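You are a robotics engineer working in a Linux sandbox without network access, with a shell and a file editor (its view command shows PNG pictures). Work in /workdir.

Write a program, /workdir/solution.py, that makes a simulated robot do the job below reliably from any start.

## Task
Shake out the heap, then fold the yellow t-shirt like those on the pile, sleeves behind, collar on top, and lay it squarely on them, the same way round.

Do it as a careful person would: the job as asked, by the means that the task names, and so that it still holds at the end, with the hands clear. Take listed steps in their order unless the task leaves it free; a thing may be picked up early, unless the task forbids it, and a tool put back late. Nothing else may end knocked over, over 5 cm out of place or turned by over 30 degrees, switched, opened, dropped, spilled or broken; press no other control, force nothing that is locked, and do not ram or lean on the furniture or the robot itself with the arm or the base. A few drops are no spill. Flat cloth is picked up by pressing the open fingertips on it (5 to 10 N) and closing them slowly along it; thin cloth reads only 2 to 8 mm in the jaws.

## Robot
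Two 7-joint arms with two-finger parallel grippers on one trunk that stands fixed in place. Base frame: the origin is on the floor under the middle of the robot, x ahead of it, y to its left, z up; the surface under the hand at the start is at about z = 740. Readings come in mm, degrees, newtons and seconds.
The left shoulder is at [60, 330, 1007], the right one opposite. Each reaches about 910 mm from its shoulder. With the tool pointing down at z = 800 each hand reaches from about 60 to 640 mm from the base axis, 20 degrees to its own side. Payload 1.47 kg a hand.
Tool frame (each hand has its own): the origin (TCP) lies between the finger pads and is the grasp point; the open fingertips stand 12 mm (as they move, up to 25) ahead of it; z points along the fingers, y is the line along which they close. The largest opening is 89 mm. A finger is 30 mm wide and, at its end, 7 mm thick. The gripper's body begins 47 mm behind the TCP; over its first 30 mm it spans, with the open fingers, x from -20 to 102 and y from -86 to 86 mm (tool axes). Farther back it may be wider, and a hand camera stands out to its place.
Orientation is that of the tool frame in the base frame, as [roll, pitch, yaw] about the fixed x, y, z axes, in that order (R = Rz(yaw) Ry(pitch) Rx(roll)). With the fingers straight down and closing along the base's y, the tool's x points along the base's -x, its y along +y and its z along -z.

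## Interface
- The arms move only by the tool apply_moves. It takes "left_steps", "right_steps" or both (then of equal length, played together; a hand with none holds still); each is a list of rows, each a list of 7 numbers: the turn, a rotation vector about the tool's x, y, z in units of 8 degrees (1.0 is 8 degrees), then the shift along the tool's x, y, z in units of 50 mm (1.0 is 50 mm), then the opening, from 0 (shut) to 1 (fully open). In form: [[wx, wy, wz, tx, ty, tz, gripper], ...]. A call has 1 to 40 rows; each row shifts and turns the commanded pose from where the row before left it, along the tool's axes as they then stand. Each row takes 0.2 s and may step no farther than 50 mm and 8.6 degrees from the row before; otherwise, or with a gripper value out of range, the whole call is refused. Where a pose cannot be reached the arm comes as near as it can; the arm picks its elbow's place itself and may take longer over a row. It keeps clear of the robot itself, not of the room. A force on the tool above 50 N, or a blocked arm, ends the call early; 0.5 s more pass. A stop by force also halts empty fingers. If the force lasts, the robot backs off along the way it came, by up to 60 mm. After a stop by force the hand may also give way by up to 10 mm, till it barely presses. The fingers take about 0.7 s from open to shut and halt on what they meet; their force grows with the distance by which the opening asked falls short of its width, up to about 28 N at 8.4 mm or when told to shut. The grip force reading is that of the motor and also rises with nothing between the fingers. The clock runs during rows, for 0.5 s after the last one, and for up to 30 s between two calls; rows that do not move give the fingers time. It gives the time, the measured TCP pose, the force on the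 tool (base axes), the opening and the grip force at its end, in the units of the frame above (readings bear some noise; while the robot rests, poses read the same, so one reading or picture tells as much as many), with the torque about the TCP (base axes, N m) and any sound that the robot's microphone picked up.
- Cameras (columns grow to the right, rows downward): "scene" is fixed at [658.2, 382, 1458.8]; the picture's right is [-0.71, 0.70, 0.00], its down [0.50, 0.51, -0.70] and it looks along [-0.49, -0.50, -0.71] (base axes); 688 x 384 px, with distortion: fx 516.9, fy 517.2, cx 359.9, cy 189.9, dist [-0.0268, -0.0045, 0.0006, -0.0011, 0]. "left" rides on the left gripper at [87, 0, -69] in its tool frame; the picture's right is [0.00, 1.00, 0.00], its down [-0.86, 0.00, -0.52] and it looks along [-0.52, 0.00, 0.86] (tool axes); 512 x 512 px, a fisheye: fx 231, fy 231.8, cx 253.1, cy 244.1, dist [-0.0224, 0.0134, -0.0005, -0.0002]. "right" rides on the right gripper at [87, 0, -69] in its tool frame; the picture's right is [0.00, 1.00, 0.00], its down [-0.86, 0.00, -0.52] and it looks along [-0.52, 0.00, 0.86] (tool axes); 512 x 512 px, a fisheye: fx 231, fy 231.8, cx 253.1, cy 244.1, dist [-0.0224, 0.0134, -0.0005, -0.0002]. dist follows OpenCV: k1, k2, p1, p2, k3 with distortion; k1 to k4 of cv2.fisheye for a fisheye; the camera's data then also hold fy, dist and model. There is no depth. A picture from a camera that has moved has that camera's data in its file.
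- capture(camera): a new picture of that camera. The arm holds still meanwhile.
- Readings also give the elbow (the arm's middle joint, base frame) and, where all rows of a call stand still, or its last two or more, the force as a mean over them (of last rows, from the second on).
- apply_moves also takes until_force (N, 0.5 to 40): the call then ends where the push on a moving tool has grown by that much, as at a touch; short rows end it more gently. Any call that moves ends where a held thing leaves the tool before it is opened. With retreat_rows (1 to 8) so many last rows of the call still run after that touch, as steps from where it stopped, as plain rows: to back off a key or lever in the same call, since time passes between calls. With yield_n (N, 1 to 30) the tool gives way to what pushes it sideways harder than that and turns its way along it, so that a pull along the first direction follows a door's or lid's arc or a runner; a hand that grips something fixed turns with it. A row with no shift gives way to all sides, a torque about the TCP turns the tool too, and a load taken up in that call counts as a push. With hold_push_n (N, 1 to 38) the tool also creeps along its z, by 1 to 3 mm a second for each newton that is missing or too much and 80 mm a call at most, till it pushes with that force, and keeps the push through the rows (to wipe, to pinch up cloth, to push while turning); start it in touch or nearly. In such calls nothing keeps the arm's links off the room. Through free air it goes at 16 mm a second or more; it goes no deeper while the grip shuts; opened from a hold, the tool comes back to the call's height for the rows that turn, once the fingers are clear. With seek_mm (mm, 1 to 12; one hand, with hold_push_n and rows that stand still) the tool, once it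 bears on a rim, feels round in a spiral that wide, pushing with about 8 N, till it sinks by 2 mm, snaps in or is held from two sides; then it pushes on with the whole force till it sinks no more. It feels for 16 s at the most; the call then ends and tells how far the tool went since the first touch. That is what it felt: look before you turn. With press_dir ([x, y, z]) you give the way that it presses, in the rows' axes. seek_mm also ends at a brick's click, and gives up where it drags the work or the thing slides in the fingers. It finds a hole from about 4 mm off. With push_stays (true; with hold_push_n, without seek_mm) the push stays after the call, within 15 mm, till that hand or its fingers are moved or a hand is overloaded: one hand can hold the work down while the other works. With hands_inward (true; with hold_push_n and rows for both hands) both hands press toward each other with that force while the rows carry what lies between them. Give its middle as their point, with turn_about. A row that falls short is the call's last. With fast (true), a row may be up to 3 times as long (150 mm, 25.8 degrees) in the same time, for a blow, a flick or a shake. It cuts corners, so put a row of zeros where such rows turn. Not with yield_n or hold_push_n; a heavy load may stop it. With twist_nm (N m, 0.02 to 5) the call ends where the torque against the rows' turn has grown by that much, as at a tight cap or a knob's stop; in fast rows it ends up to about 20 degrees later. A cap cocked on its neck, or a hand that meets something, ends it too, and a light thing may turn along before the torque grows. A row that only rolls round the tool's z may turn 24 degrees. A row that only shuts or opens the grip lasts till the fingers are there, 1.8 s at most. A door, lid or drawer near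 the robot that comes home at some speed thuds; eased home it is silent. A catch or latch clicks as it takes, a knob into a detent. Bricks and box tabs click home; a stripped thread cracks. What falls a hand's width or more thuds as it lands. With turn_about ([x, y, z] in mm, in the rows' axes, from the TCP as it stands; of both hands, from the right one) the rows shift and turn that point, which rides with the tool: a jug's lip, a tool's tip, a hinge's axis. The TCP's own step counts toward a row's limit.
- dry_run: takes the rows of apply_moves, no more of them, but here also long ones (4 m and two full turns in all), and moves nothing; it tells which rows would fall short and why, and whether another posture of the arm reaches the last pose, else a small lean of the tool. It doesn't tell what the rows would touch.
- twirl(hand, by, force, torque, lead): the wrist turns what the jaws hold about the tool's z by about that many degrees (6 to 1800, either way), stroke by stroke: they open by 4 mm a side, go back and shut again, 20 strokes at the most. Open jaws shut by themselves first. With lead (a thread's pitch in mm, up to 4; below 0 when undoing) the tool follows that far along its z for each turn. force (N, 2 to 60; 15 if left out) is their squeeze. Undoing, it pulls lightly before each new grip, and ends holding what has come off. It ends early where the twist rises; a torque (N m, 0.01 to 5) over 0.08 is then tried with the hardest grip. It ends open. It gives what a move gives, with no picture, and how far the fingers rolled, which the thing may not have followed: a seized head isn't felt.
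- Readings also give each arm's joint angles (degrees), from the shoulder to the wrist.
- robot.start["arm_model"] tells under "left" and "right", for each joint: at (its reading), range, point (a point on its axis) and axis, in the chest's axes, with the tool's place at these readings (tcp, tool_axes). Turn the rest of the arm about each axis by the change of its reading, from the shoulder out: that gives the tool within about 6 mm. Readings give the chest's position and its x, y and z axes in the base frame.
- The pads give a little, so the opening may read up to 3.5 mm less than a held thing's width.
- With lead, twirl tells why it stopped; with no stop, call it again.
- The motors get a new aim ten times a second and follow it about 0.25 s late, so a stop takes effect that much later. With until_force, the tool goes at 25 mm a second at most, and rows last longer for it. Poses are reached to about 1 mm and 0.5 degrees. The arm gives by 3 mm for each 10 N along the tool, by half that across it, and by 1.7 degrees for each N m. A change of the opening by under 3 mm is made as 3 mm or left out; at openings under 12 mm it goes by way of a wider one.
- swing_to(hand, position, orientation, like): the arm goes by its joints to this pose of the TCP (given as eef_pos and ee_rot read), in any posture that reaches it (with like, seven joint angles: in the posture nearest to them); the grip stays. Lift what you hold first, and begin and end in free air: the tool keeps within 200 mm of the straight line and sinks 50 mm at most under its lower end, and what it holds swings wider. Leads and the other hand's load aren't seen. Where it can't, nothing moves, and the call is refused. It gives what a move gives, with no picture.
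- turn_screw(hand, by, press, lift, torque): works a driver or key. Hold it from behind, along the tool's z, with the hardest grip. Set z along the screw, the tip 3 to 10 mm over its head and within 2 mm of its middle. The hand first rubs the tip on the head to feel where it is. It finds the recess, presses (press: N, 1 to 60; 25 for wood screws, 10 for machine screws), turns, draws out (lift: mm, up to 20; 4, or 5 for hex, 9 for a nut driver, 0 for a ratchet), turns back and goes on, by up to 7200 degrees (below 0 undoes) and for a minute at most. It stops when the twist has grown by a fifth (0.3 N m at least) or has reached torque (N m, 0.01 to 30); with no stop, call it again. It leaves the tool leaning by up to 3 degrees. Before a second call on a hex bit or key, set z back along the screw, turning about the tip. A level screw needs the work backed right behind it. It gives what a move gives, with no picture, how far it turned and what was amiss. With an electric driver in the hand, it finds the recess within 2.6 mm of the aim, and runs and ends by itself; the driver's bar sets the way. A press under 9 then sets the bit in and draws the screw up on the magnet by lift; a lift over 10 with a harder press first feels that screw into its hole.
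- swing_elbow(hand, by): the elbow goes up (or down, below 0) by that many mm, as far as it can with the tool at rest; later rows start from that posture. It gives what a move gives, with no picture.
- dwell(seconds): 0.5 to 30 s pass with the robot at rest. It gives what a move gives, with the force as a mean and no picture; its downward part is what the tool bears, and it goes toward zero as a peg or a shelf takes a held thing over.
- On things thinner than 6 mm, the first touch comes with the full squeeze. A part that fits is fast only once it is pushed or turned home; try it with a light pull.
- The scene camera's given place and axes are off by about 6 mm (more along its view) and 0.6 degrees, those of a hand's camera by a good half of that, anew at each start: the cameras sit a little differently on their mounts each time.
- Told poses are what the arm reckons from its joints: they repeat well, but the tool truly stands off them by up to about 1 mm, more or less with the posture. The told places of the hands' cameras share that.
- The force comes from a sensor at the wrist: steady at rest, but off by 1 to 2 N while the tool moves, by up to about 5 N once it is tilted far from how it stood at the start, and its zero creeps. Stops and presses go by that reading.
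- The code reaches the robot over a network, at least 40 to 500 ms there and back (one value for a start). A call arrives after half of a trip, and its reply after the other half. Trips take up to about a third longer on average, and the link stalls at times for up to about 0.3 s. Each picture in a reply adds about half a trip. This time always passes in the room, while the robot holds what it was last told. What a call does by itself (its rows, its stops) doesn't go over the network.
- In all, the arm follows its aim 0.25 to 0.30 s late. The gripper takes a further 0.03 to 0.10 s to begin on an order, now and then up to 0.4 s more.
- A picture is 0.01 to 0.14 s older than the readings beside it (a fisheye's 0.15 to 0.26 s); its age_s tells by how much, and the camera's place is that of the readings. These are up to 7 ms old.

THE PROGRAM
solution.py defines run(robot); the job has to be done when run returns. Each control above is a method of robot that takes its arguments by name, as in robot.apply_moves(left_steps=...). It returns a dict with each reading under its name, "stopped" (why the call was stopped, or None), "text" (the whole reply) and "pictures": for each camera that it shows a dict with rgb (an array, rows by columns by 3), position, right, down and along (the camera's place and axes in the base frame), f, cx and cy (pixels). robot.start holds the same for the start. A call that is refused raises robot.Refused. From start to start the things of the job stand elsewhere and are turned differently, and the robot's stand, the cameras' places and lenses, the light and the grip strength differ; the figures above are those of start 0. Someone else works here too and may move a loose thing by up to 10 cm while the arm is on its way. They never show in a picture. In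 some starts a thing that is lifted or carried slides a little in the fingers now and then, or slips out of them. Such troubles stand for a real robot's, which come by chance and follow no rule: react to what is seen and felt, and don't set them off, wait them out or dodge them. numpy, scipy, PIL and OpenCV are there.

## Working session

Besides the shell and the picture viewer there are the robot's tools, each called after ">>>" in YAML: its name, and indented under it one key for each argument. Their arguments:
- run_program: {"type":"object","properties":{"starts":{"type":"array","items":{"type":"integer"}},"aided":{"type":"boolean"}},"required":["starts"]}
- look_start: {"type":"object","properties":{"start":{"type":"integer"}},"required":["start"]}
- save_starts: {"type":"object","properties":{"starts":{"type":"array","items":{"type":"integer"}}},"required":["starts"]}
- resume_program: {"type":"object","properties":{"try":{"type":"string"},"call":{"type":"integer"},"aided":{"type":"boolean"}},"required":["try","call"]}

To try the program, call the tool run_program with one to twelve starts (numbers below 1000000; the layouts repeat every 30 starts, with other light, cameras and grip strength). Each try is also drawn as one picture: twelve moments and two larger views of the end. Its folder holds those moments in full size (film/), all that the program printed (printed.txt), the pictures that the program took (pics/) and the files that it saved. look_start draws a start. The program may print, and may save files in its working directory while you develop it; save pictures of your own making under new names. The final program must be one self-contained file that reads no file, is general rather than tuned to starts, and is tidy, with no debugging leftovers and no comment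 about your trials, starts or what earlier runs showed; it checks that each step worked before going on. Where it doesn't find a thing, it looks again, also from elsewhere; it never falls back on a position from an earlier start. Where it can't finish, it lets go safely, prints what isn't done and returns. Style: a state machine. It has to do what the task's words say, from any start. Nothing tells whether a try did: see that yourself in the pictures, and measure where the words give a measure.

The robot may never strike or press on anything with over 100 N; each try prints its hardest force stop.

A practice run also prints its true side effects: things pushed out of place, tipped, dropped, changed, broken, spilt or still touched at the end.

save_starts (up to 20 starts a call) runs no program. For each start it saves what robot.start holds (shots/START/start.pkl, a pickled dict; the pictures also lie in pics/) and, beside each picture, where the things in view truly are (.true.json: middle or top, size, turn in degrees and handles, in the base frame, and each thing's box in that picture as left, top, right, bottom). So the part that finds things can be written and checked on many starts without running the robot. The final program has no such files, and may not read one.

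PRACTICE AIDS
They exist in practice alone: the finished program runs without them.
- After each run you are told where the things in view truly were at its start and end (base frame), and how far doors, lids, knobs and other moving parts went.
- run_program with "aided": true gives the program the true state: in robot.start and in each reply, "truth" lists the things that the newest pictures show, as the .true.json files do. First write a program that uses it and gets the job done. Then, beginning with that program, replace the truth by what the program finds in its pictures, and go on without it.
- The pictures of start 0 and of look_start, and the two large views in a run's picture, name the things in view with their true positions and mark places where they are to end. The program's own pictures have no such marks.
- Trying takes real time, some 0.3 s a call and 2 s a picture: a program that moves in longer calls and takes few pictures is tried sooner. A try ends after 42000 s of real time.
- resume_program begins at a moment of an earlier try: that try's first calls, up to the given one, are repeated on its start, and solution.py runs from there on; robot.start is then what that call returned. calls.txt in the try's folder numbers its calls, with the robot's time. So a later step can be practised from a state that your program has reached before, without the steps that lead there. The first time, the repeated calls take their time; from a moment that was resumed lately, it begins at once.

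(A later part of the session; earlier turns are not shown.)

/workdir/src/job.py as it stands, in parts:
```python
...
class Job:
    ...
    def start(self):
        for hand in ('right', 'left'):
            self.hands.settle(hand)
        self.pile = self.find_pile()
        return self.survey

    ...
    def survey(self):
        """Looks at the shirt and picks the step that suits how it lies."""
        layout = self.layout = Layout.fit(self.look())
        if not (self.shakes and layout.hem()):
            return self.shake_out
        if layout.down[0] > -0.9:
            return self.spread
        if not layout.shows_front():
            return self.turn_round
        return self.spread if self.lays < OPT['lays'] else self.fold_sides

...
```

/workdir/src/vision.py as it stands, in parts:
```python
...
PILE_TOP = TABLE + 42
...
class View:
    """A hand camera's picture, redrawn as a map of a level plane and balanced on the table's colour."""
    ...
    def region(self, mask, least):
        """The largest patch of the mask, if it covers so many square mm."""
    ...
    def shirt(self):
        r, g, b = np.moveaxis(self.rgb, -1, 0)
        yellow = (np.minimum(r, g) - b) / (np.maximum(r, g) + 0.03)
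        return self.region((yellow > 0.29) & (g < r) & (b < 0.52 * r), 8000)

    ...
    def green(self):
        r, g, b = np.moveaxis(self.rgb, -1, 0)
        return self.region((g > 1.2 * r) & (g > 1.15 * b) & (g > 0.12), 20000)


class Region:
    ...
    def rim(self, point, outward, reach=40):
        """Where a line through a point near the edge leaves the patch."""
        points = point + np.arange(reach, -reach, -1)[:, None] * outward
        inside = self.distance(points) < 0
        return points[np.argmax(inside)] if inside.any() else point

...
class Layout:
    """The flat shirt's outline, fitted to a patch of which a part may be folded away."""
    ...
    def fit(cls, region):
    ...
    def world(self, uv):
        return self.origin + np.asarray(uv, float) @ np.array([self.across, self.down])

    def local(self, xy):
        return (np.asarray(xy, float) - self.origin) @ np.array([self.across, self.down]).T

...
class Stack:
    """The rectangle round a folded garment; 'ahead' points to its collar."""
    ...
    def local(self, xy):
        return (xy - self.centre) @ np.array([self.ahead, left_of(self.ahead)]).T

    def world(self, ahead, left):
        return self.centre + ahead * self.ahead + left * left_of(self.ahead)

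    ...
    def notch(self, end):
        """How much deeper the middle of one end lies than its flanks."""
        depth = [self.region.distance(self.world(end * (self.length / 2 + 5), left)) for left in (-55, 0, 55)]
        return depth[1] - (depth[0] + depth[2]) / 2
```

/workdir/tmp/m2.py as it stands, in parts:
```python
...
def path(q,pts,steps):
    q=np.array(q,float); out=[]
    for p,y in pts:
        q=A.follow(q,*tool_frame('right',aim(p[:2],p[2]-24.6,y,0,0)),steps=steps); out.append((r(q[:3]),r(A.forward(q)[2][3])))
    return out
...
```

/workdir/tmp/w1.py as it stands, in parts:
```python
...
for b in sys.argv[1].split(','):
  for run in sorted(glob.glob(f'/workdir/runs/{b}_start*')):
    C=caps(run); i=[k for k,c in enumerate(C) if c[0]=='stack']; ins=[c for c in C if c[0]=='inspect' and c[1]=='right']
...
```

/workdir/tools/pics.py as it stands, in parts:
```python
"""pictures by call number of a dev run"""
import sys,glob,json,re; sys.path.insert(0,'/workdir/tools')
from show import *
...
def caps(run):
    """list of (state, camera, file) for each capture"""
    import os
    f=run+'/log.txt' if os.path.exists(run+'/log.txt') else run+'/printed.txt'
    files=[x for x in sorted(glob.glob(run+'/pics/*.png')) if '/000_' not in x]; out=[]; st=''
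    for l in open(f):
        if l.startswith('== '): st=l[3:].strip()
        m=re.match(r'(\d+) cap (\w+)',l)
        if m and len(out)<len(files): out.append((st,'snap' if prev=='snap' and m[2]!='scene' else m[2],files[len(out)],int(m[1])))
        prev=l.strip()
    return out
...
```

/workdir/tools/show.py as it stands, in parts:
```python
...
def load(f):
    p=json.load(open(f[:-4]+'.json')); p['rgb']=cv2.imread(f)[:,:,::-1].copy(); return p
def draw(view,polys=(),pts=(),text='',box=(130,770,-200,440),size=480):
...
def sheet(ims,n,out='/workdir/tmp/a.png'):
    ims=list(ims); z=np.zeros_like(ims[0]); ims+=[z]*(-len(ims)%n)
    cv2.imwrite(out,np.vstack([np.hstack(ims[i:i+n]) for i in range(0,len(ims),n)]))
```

View /workdir/tmp/a.png

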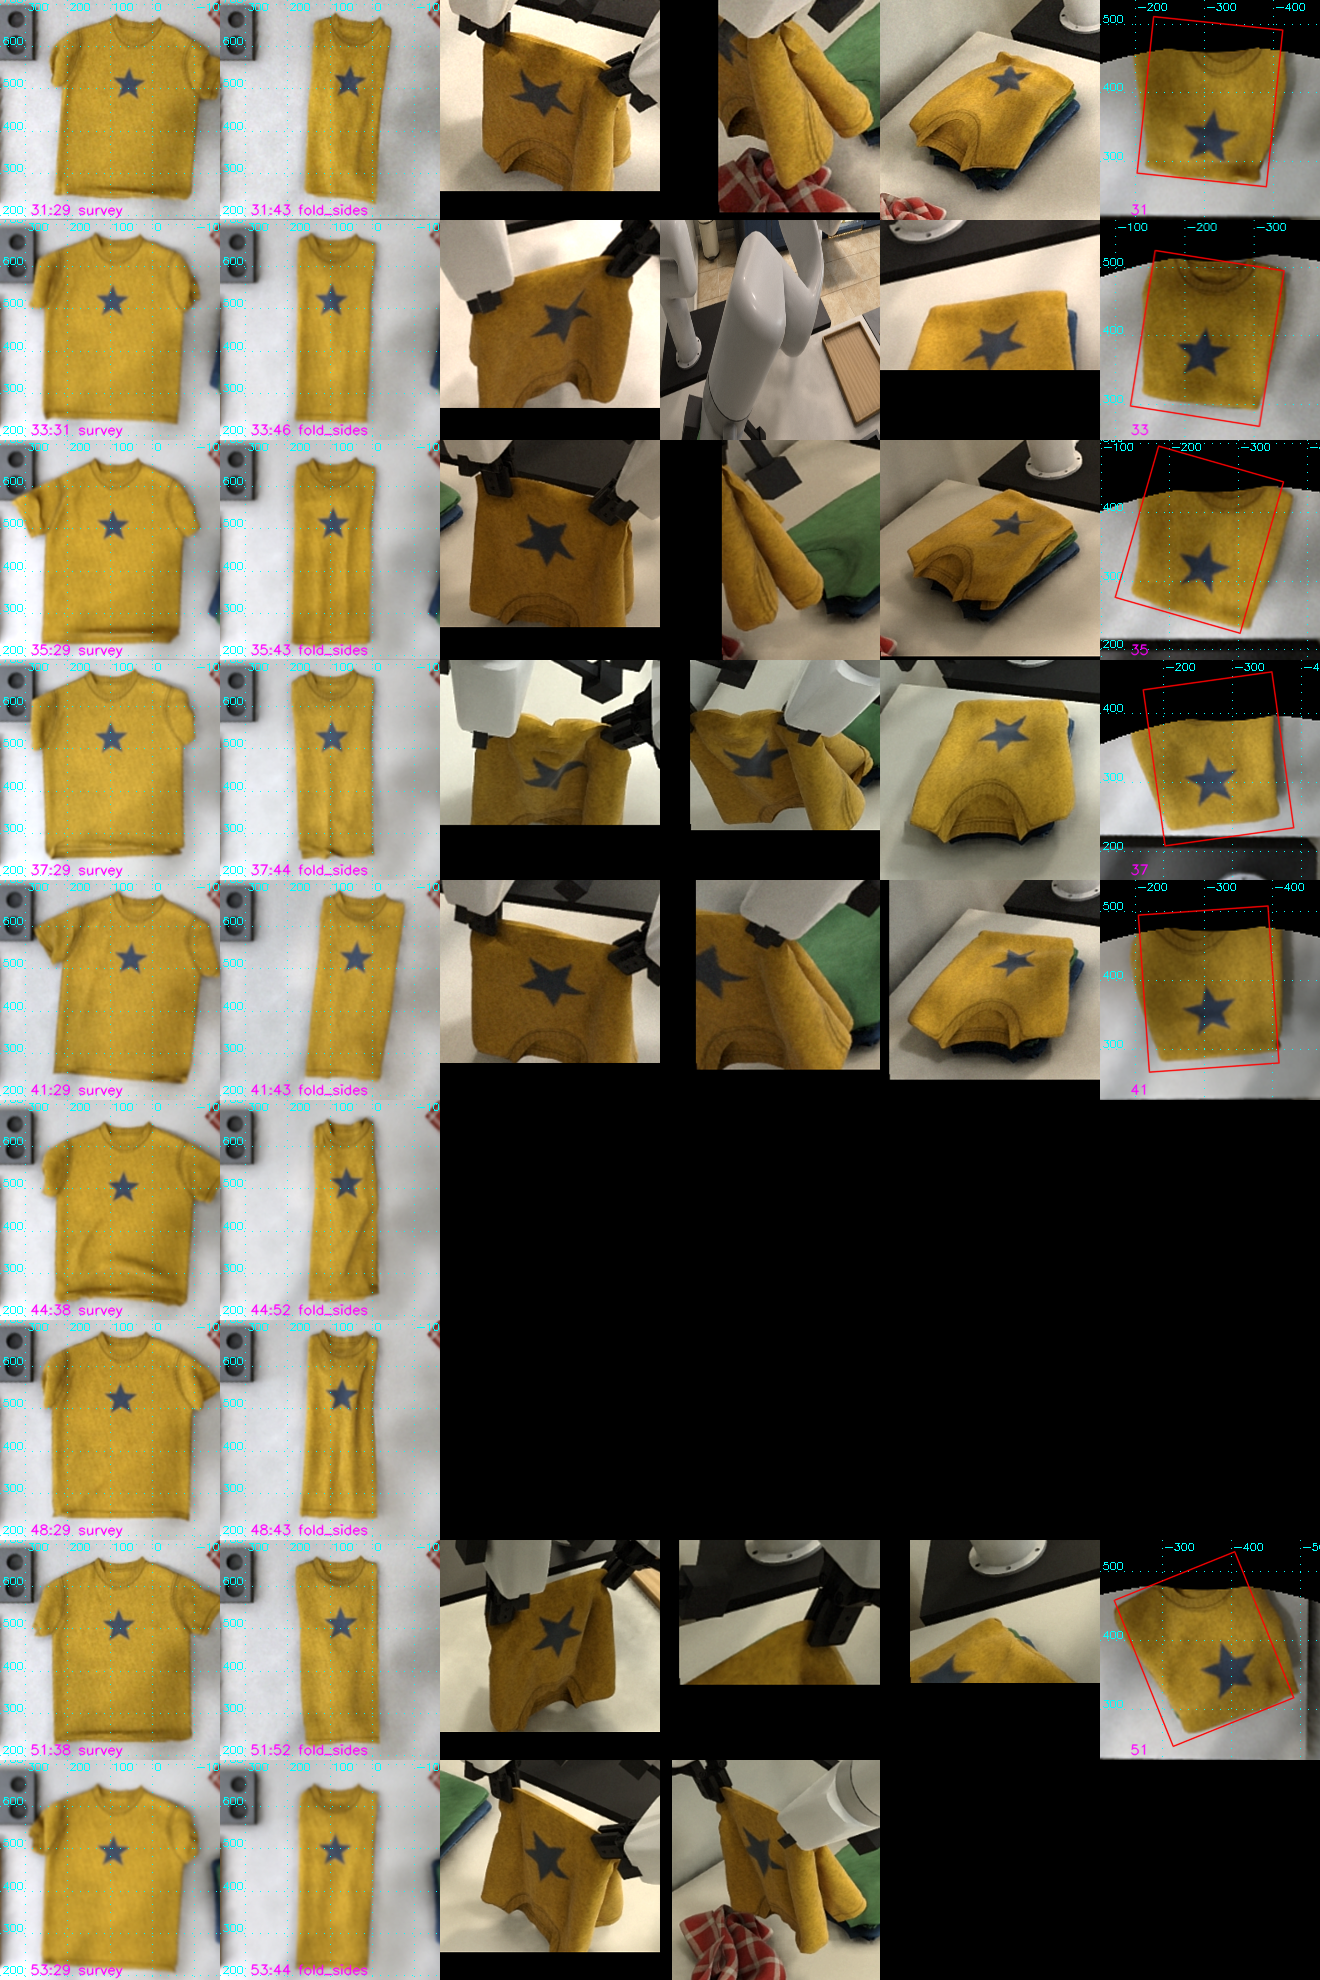

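```bash
cd /workdir; grep -h "MISHAP" runs/01[1-5]_*/log.txt runs/01[1-5]_*/printed.txt | sort | uniq -c; for f in runs/01[2-5]_*/log.txt; do grep -B3 -H "slipped" $f | cut -c1-230; done | head -40
cat > tmp/c3.py <<'E'
import sys; sys.path.insert(0,'/workdir/tools')
from pics import *
def collar(L):
    u=np.arange(-110,111,2.)
    top=np.array([L.local(L.region.rim(L.world((x,20)),-L.down,70))[1] for x in u])
    top=ndimage.gaussian_filter1d(top,1.5)
    peak=lambda x: np.interp(x-22,u,top)+np.interp(x+22,u,top)-2*np.interp(x,u,top)
    best=max(((peak(c-w)+peak(c+w),c,w) for c in np.arange(-30,31,1.) for w in range(44,59,2)))
    return best
def edge(R,o,ac,dn,v,side):
    e=(R.edge-o)@np.array([ac,dn]).T; s=e[np.abs(e[:,1]-v)<8][:,0]*side
    return s.max() if len(s) else np.nan
ims=[]
for b in ('014','015'):
  for run in sorted(glob.glob(f'/workdir/runs/{b}_start*')):
    C=[c for c in caps(run) if c[1]=='left']; i=[k for k,c in enumerate(C) if c[0]=='fold_sides']
    if len(i)<2: continue
    t=open(run+'/log.txt').read(); cr=re.findall(r'crease (-?1) \[(\d+), (\d+)\]',t)
    L=None; out=[]
    for k in (i[0]-1,i[0],i[1]):
        v=View(load(C[k][2])); R=v.shirt(); L=Layout.fit(R) if L is None else Layout(R,L.origin,L.pose[2])
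        s,c,w=collar(L); o=L.world((c,0))
        hem=L.hem()
        out.append(f'[c{c:+.0f} w{w} s{s:.0f}]'+(' hem %.0f mid %+.0f len %.0f'%(np.linalg.norm(hem[0]-hem[1]),L.local(np.mean(hem,0))[0],L.local(np.mean(hem,0))[1]-L.local(R.edge)[:,1].min()) if hem else ''))
        if k!=i[0]-1: out.append(str([[int(np.nan_to_num(edge(R,o,L.across,L.down,vv,sd))) for vv in (55,228,385)] for sd in ((int(cr[0][0]),) if k==i[0] else (int(cr[0][0]),-int(cr[0][0])))]).replace(' ',''))
        ims.append(np.ascontiguousarray(draw(v,[],[(L.world((c+q*w,0)),(255,0,0)) for q in(1,0,-1)],text=run[-11:],box=(560,700,-50,230),size=110)))
    print(run[-11:],[tuple(map(int,x)) for x in cr[:2]],*out)
sheet(ims,6,'/workdir/tmp/a.png')
E
python tmp/c3.py
```

```text
      1 MISHAP a move ended early
      7 MISHAP a pinch took no cloth
      8 MISHAP no room for the fingers
      8 MISHAP the arms have no room for a move
      3 MISHAP the cloth slipped out of a hand
runs/013_start31/log.txt-13 ap6 t=25.6 l[310,137,774] F[3,-2,9] g33.6|r[478,57,771] F[-1,0,5] g32.0 m[74,99,20]  
runs/013_start31/log.txt-14 ap8 t=27.8 l[319,132,776] F[-2,1,9] g2.8|r[465,58,771] F[1,0,6] g2.1 m[46,185,20]  
runs/013_start31/log.txt-15 ap11 t=30.8 l[480,241,1156] F[0,0,-1] g2.1|r[479,-90,1156] F[0,0,0] g0.0 m[21,118,24] stopped in row 11 (right hand): the held thing lef 
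runs/013_start31/log.txt:MISHAP the cloth slipped out of a hand
runs/015_start36/log.txt-52 ap3 t=127.0 l[262,173,768] F[0,1,4] g32.3|r[631,28,768] F[0,0,6] g2.4 e[310,-224,1128] j[19,56,22] m[260,191,8]  
runs/015_start36/log.txt-53 ap8 t=129.3 l[273,163,767] F[-2,2,12] g6.4|r[631,28,768] F[0,0,6] g2.4 e[310,-224,1128] j[19,56,22] m[246,191,9]  
runs/015_start36/log.txt-54 ap9 t=130.9 l[275,162,883] F[0,0,0] g0.0|r[631,28,884] F[0,0,0] g2.4 e[292,-228,1163] j[19,49,23] m[187,114,13] stopped in row 3 (left hand): the held thing left  
runs/015_start36/log.txt:MISHAP the cloth slipped out of a hand
runs/015_start40/log.txt-55 ap11 t=153.0 l[447,173,769] F[-2,0,10] g7.7|r[450,30,772] F[-2,0,7] g8.4 e[253,-215,1202] j[24,40,28] m[-8,200,38]  
runs/015_start40/log.txt-   MARGIN [4, 140, 37] (1, 9, 9, [448, 148, 908, 26], [449, 127, 856, 26])  
runs/015_start40/log.txt-56 ap5 t=154.7 l[447,178,907] F[0,0,0] g0.0|r[449,23,912] F[0,0,0] g7.9 e[191,-271,1268] j[11,20,37] m[4,140,37] stopped in row 4 (left hand): the held thing left  
runs/015_start40/log.txt:MISHAP the cloth slipped out of a hand
014_start31 [(1, 93, 93), (-1, 93, 93)] [c+6 w52 s43] hem 297 mid -5 len 431 [c-2 w54 s42] [[89,86,85]] [c-2 w54 s43] [[90,95,97],[87,84,85]]
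014_start33 [(1, 93, 93), (-1, 93, 93)] [c+6 w52 s41] hem 313 mid -0 len 410 [c-4 w54 s44] [[87,77,72]] [c+4 w54 s43] [[80,71,57],[112,111,111]]
014_start35 [(1, 93, 93), (-1, 93, 93)] [c+0 w52 s43] hem 311 mid +1 len 423 [c+0 w52 s41] [[93,88,89]] [c+0 w50 s39] [[93,92,93],[96,93,85]]
014_start36 [(1, 93, 93), (-1, 93, 93)] [c-14 w52 s41] hem 307 mid -2 len 404 [c+0 w52 s38] [[114,99,131]] [c+0 w52 s38] [[121,123,163],[87,68,70]]
014_start37 [(1, 93, 93), (-1, 93, 93)] [c-2 w52 s42] hem 313 mid +2 len 435 [c-10 w52 s40] [[90,83,84]] [c+2 w52 s36] [[88,83,82],[87,83,85]]
014_start38 [(1, 93, 93), (-1, 93, 93)] [c-16 w52 s44] hem 311 mid +3 len 407 [c+8 w54 s42] [[101,81,65]] [c+2 w54 s42] [[104,91,73],[113,96,93]]
014_start41 [(1, 93, 93), (-1, 93, 93)] [c-16 w52 s41] hem 306 mid +0 len 429 [c-14 w52 s39] [[110,100,104]] [c-24 w50 s37] [[105,103,106],[85,75,74]]
014_start42 [(1, 93, 93), (-1, 93, 93)] [c+0 w52 s42] hem 315 mid -0 len 425 [c+2 w52 s40] [[90,82,79]] [c+0 w54 s41] [[90,92,94],[99,81,77]]
014_start48 [(1, 93, 93), (-1, 93, 93)] [c-6 w52 s42] hem 304 mid +1 len 428 [c-16 w52 s40] [[102,98,105]] [c-30 w58 s61] [[102,103,105],[77,78,84]]
014_start50 [(1, 93, 93), (-1, 93, 93)] [c+2 w52 s38] hem 314 mid +5 len 435 [c-2 w52 s38] [[94,83,85]] [c+0 w52 s38] [[93,92,96],[90,86,85]]
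014_start55 [(1, 93, 93), (-1, 93, 93)] [c-16 w52 s41] hem 305 mid +8 len 427 [c-6 w54 s43] [[105,94,83]] [c-4 w58 s42] [[111,101,91],[80,80,79]]
015_start31 [(1, 90, 90), (-1, 90, 90)] [c-4 w50 s44] hem 310 mid +7 len 423 [c-8 w54 s41] [[96,91,86]] [c+2 w54 s48] [[96,79,60],[83,90,109]]
015_start33 [(1, 90, 90), (-1, 90, 90)] [c+0 w52 s40] hem 305 mid -1 len 434 [c+0 w54 s40] [[83,79,73]] [c+2 w56 s42] [[80,79,76],[99,92,87]]
015_start35 [(1, 90, 90), (-1, 90, 90)] [c+8 w50 s44] hem 305 mid +2 len 426 [c-2 w50 s39] [[91,88,88]] [c+0 w50 s41] [[91,93,98],[96,86,81]]
015_start36 [(1, 90, 90), (-1, 90, 90)] [c+0 w48 s41] hem 303 mid -6 len 420 [c-6 w52 s41] [[95,89,82]] [c+4 w54 s48] [[100,95,86],[74,65,78]]
015_start37 [(1, 90, 90), (-1, 90, 90)] [c+0 w54 s45] hem 302 mid +1 len 432 [c-6 w52 s41] [[96,88,86]] [c+0 w52 s43] [[94,88,89],[96,86,82]]
015_start40 [(1, 90, 90), (-1, 90, 90)] [c-6 w54 s45] hem 305 mid +3 len 431 [c-2 w54 s43] [[105,95,87]] [c-2 w56 s44] [[107,105,105],[79,67,64]]
015_start41 [(-1, 90, 90), (1, 90, 90)] [c+12 w52 s41] hem 307 mid -1 len 433 [c+6 w54 s38] [[104,96,88]] [c+16 w58 s52] [[116,84,51],[78,104,128]]
015_start44 [(-1, 76, 88), (1, 76, 88)] [c-6 w52 s44] hem 296 mid +9 len 421 [c+4 w48 s42] [[67,73,80]] [c+22 w52 s58] [[71,46,18],[71,108,146]]
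015_start48 [(1, 78, 90), (-1, 78, 90)] [c-2 w52 s39] hem 311 mid -0 len 433 [c-2 w52 s37] [[87,82,83]] [c+0 w56 s49] [[84,63,48],[76,100,127]]
015_start50 [(-1, 90, 90), (1, 90, 90)] [c-2 w52 s41] hem 309 mid -1 len 434 [c-6 w52 s44] [[89,86,81]] [c+0 w52 s39] [[90,81,70],[102,99,103]]
015_start51 [(1, 90, 90), (-1, 90, 90)] [c-8 w52 s42] hem 316 mid +2 len 428 [c-6 w52 s38] [[103,97,90]] [c+0 w52 s38] [[100,89,83],[89,90,92]]
015_start53 [(1, 90, 90), (-1, 90, 90)] [c+2 w52 s42] hem 303 mid +2 len 423 [c+4 w58 s39] [[79,72,71]] [c+6 w58 s47] [[80,91,107],[100,81,59]]
```

View /workdir/tmp/a.png

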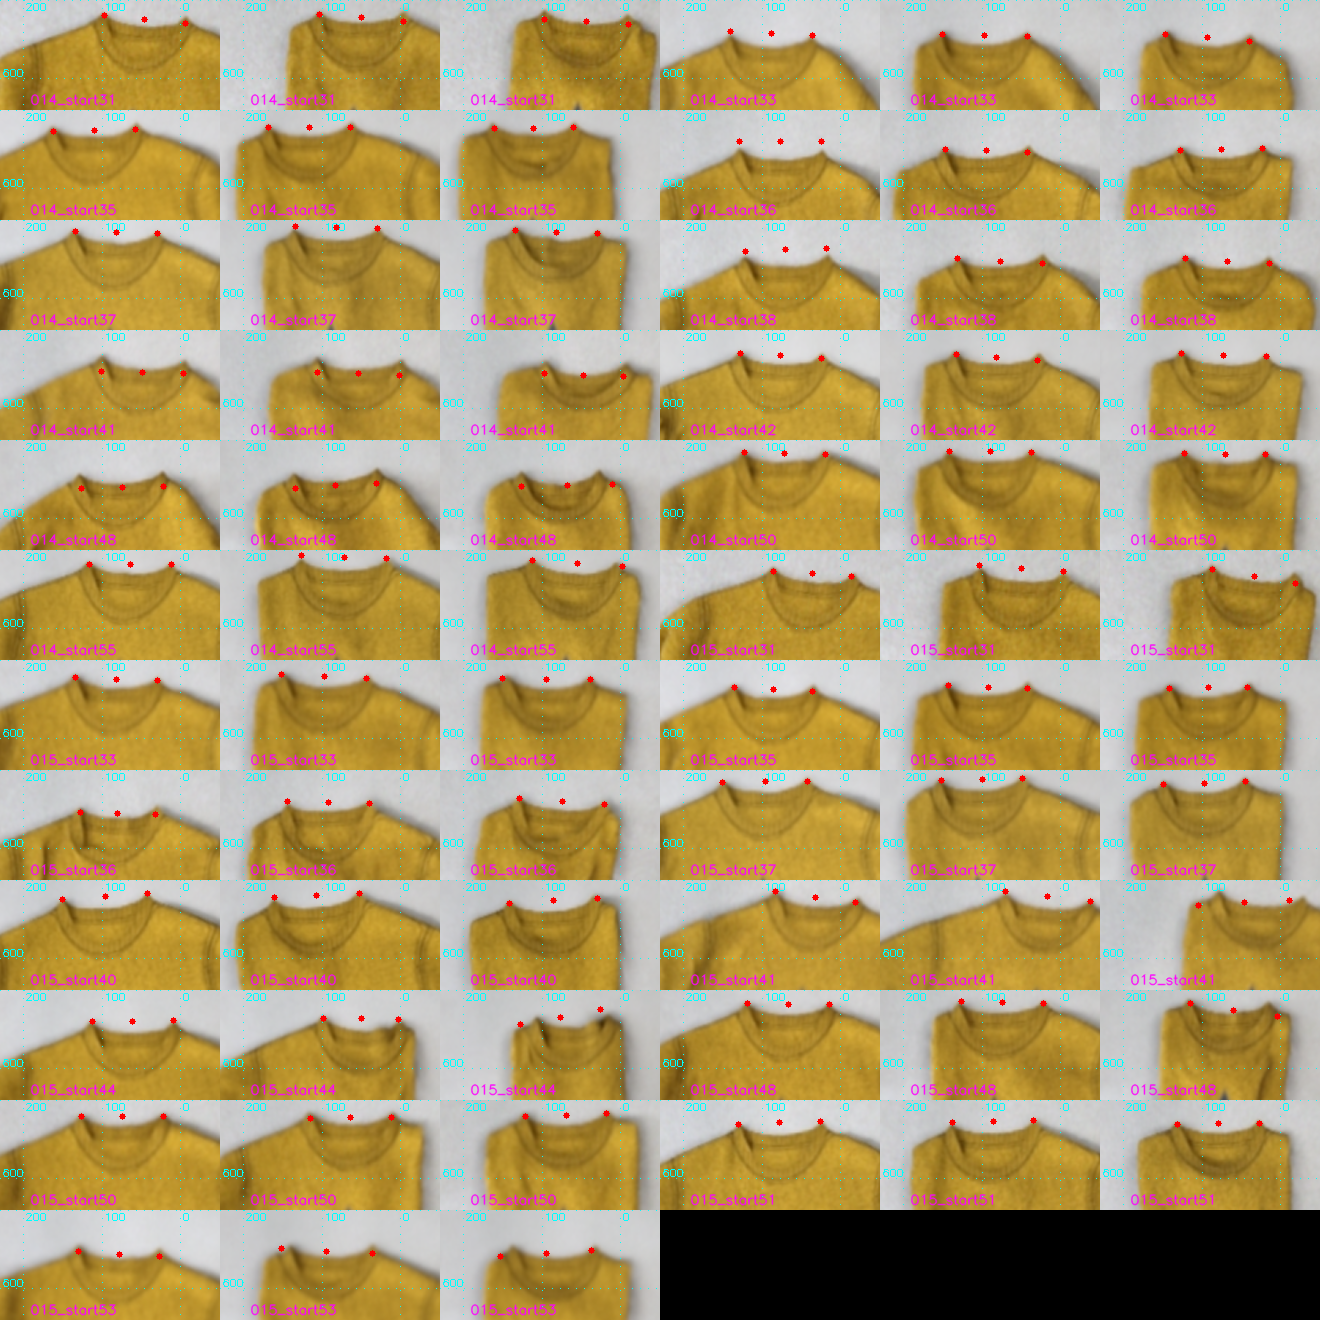

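```bash
cd /workdir; cat > tmp/c4.py <<'E'
import sys; sys.path.insert(0,'/workdir/tools')
from pics import *
out=[]; ims=[]
for b in ('013','014','015'):
  for run in sorted(glob.glob(f'/workdir/runs/{b}_start*')):
    C=[c for c in caps(run) if c[1]=='right']
    if not C: continue
    p=load(C[0][2]); T=[t for t in json.load(open(f'/workdir/shots/{int(run.split("start")[-1])%30}/pics/000_right.true.json')) ] if 0 else None
    v=View(p,PILE_TOP-12); B=Stack(v.green()); R=B.region
    out.append((B.length,B.width,B.notch(1),B.notch(-1),R.area/B.length/B.width))
    if b=='015': ims.append(np.ascontiguousarray(draw(v,[(R.edge,(255,0,0))],text=run[-11:],box=(B.centre[0]-160,B.centre[0]+160,B.centre[1]-160,B.centre[1]+160),size=330)))
out=np.array(out); print(out.mean(0).round(2),out.std(0).round(2),out.min(0).round(2),out.max(0).round(2))
sheet(ims,4,'/workdir/tmp/a.png')
E
python tmp/c4.py; python - <<'E'
import pickle
s=pickle.load(open('/workdir/shots/3/start.pkl','rb')); print([k for k in s])
E
```

```text
[217.41 180.67   6.78  -2.03   0.93] [1.88 1.99 0.72 0.59 0.  ] [212.83 177.18   5.15  -3.     0.93] [220.68 185.15   8.15  -1.     0.93]
['stopped', 'text', 'clock', 'left_eef_pos', 'left_ee_rot', 'left_wrist_force', 'left_wrist_torque', 'left_finger_gap', 'left_grip_force', 'left_joint angles', 'left_elbow', 'right_eef_pos', 'right_ee_rot', 'right_wrist_force', 'right_wrist_torque', 'right_finger_gap', 'right_grip_force', 'right_joint angles', 'right_elbow', 'chest position', 'chest axes', 'pictures', 'arm_model']Traceback (most recent call last):
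  File "/workdir/tmp/c4.py", line 13, in <module>
    sheet(ims,4,'/workdir/tmp/a.png')
    ~~~~~^^^^^^^^^^^^^^^^^^^^^^^^^^^^
  File "/workdir/tools/show.py", line 24, in sheet
    cv2.imwrite(out,np.vstack([np.hstack(ims[i:i+n]) for i in range(0,len(ims),n)]))
                    ~~~~~~~~~^^^^^^^^^^^^^^^^^^^^^^^^^^^^^^^^^^^^^^^^^^^^^^^^^^^^^^
    return _nx.concatenate(arrs, 0, dtype=dtype, casting=casting)
           ~~~~~~~~~~~~~~~^^^^^^^^^^^^^^^^^^^^^^^^^^^^^^^^^^^^^^^
ValueError: all the input array dimensions except for the concatenation axis must match exactly, but along dimension 1, the array at index 0 has size 1318 and the array at index 2 has size 1317
```

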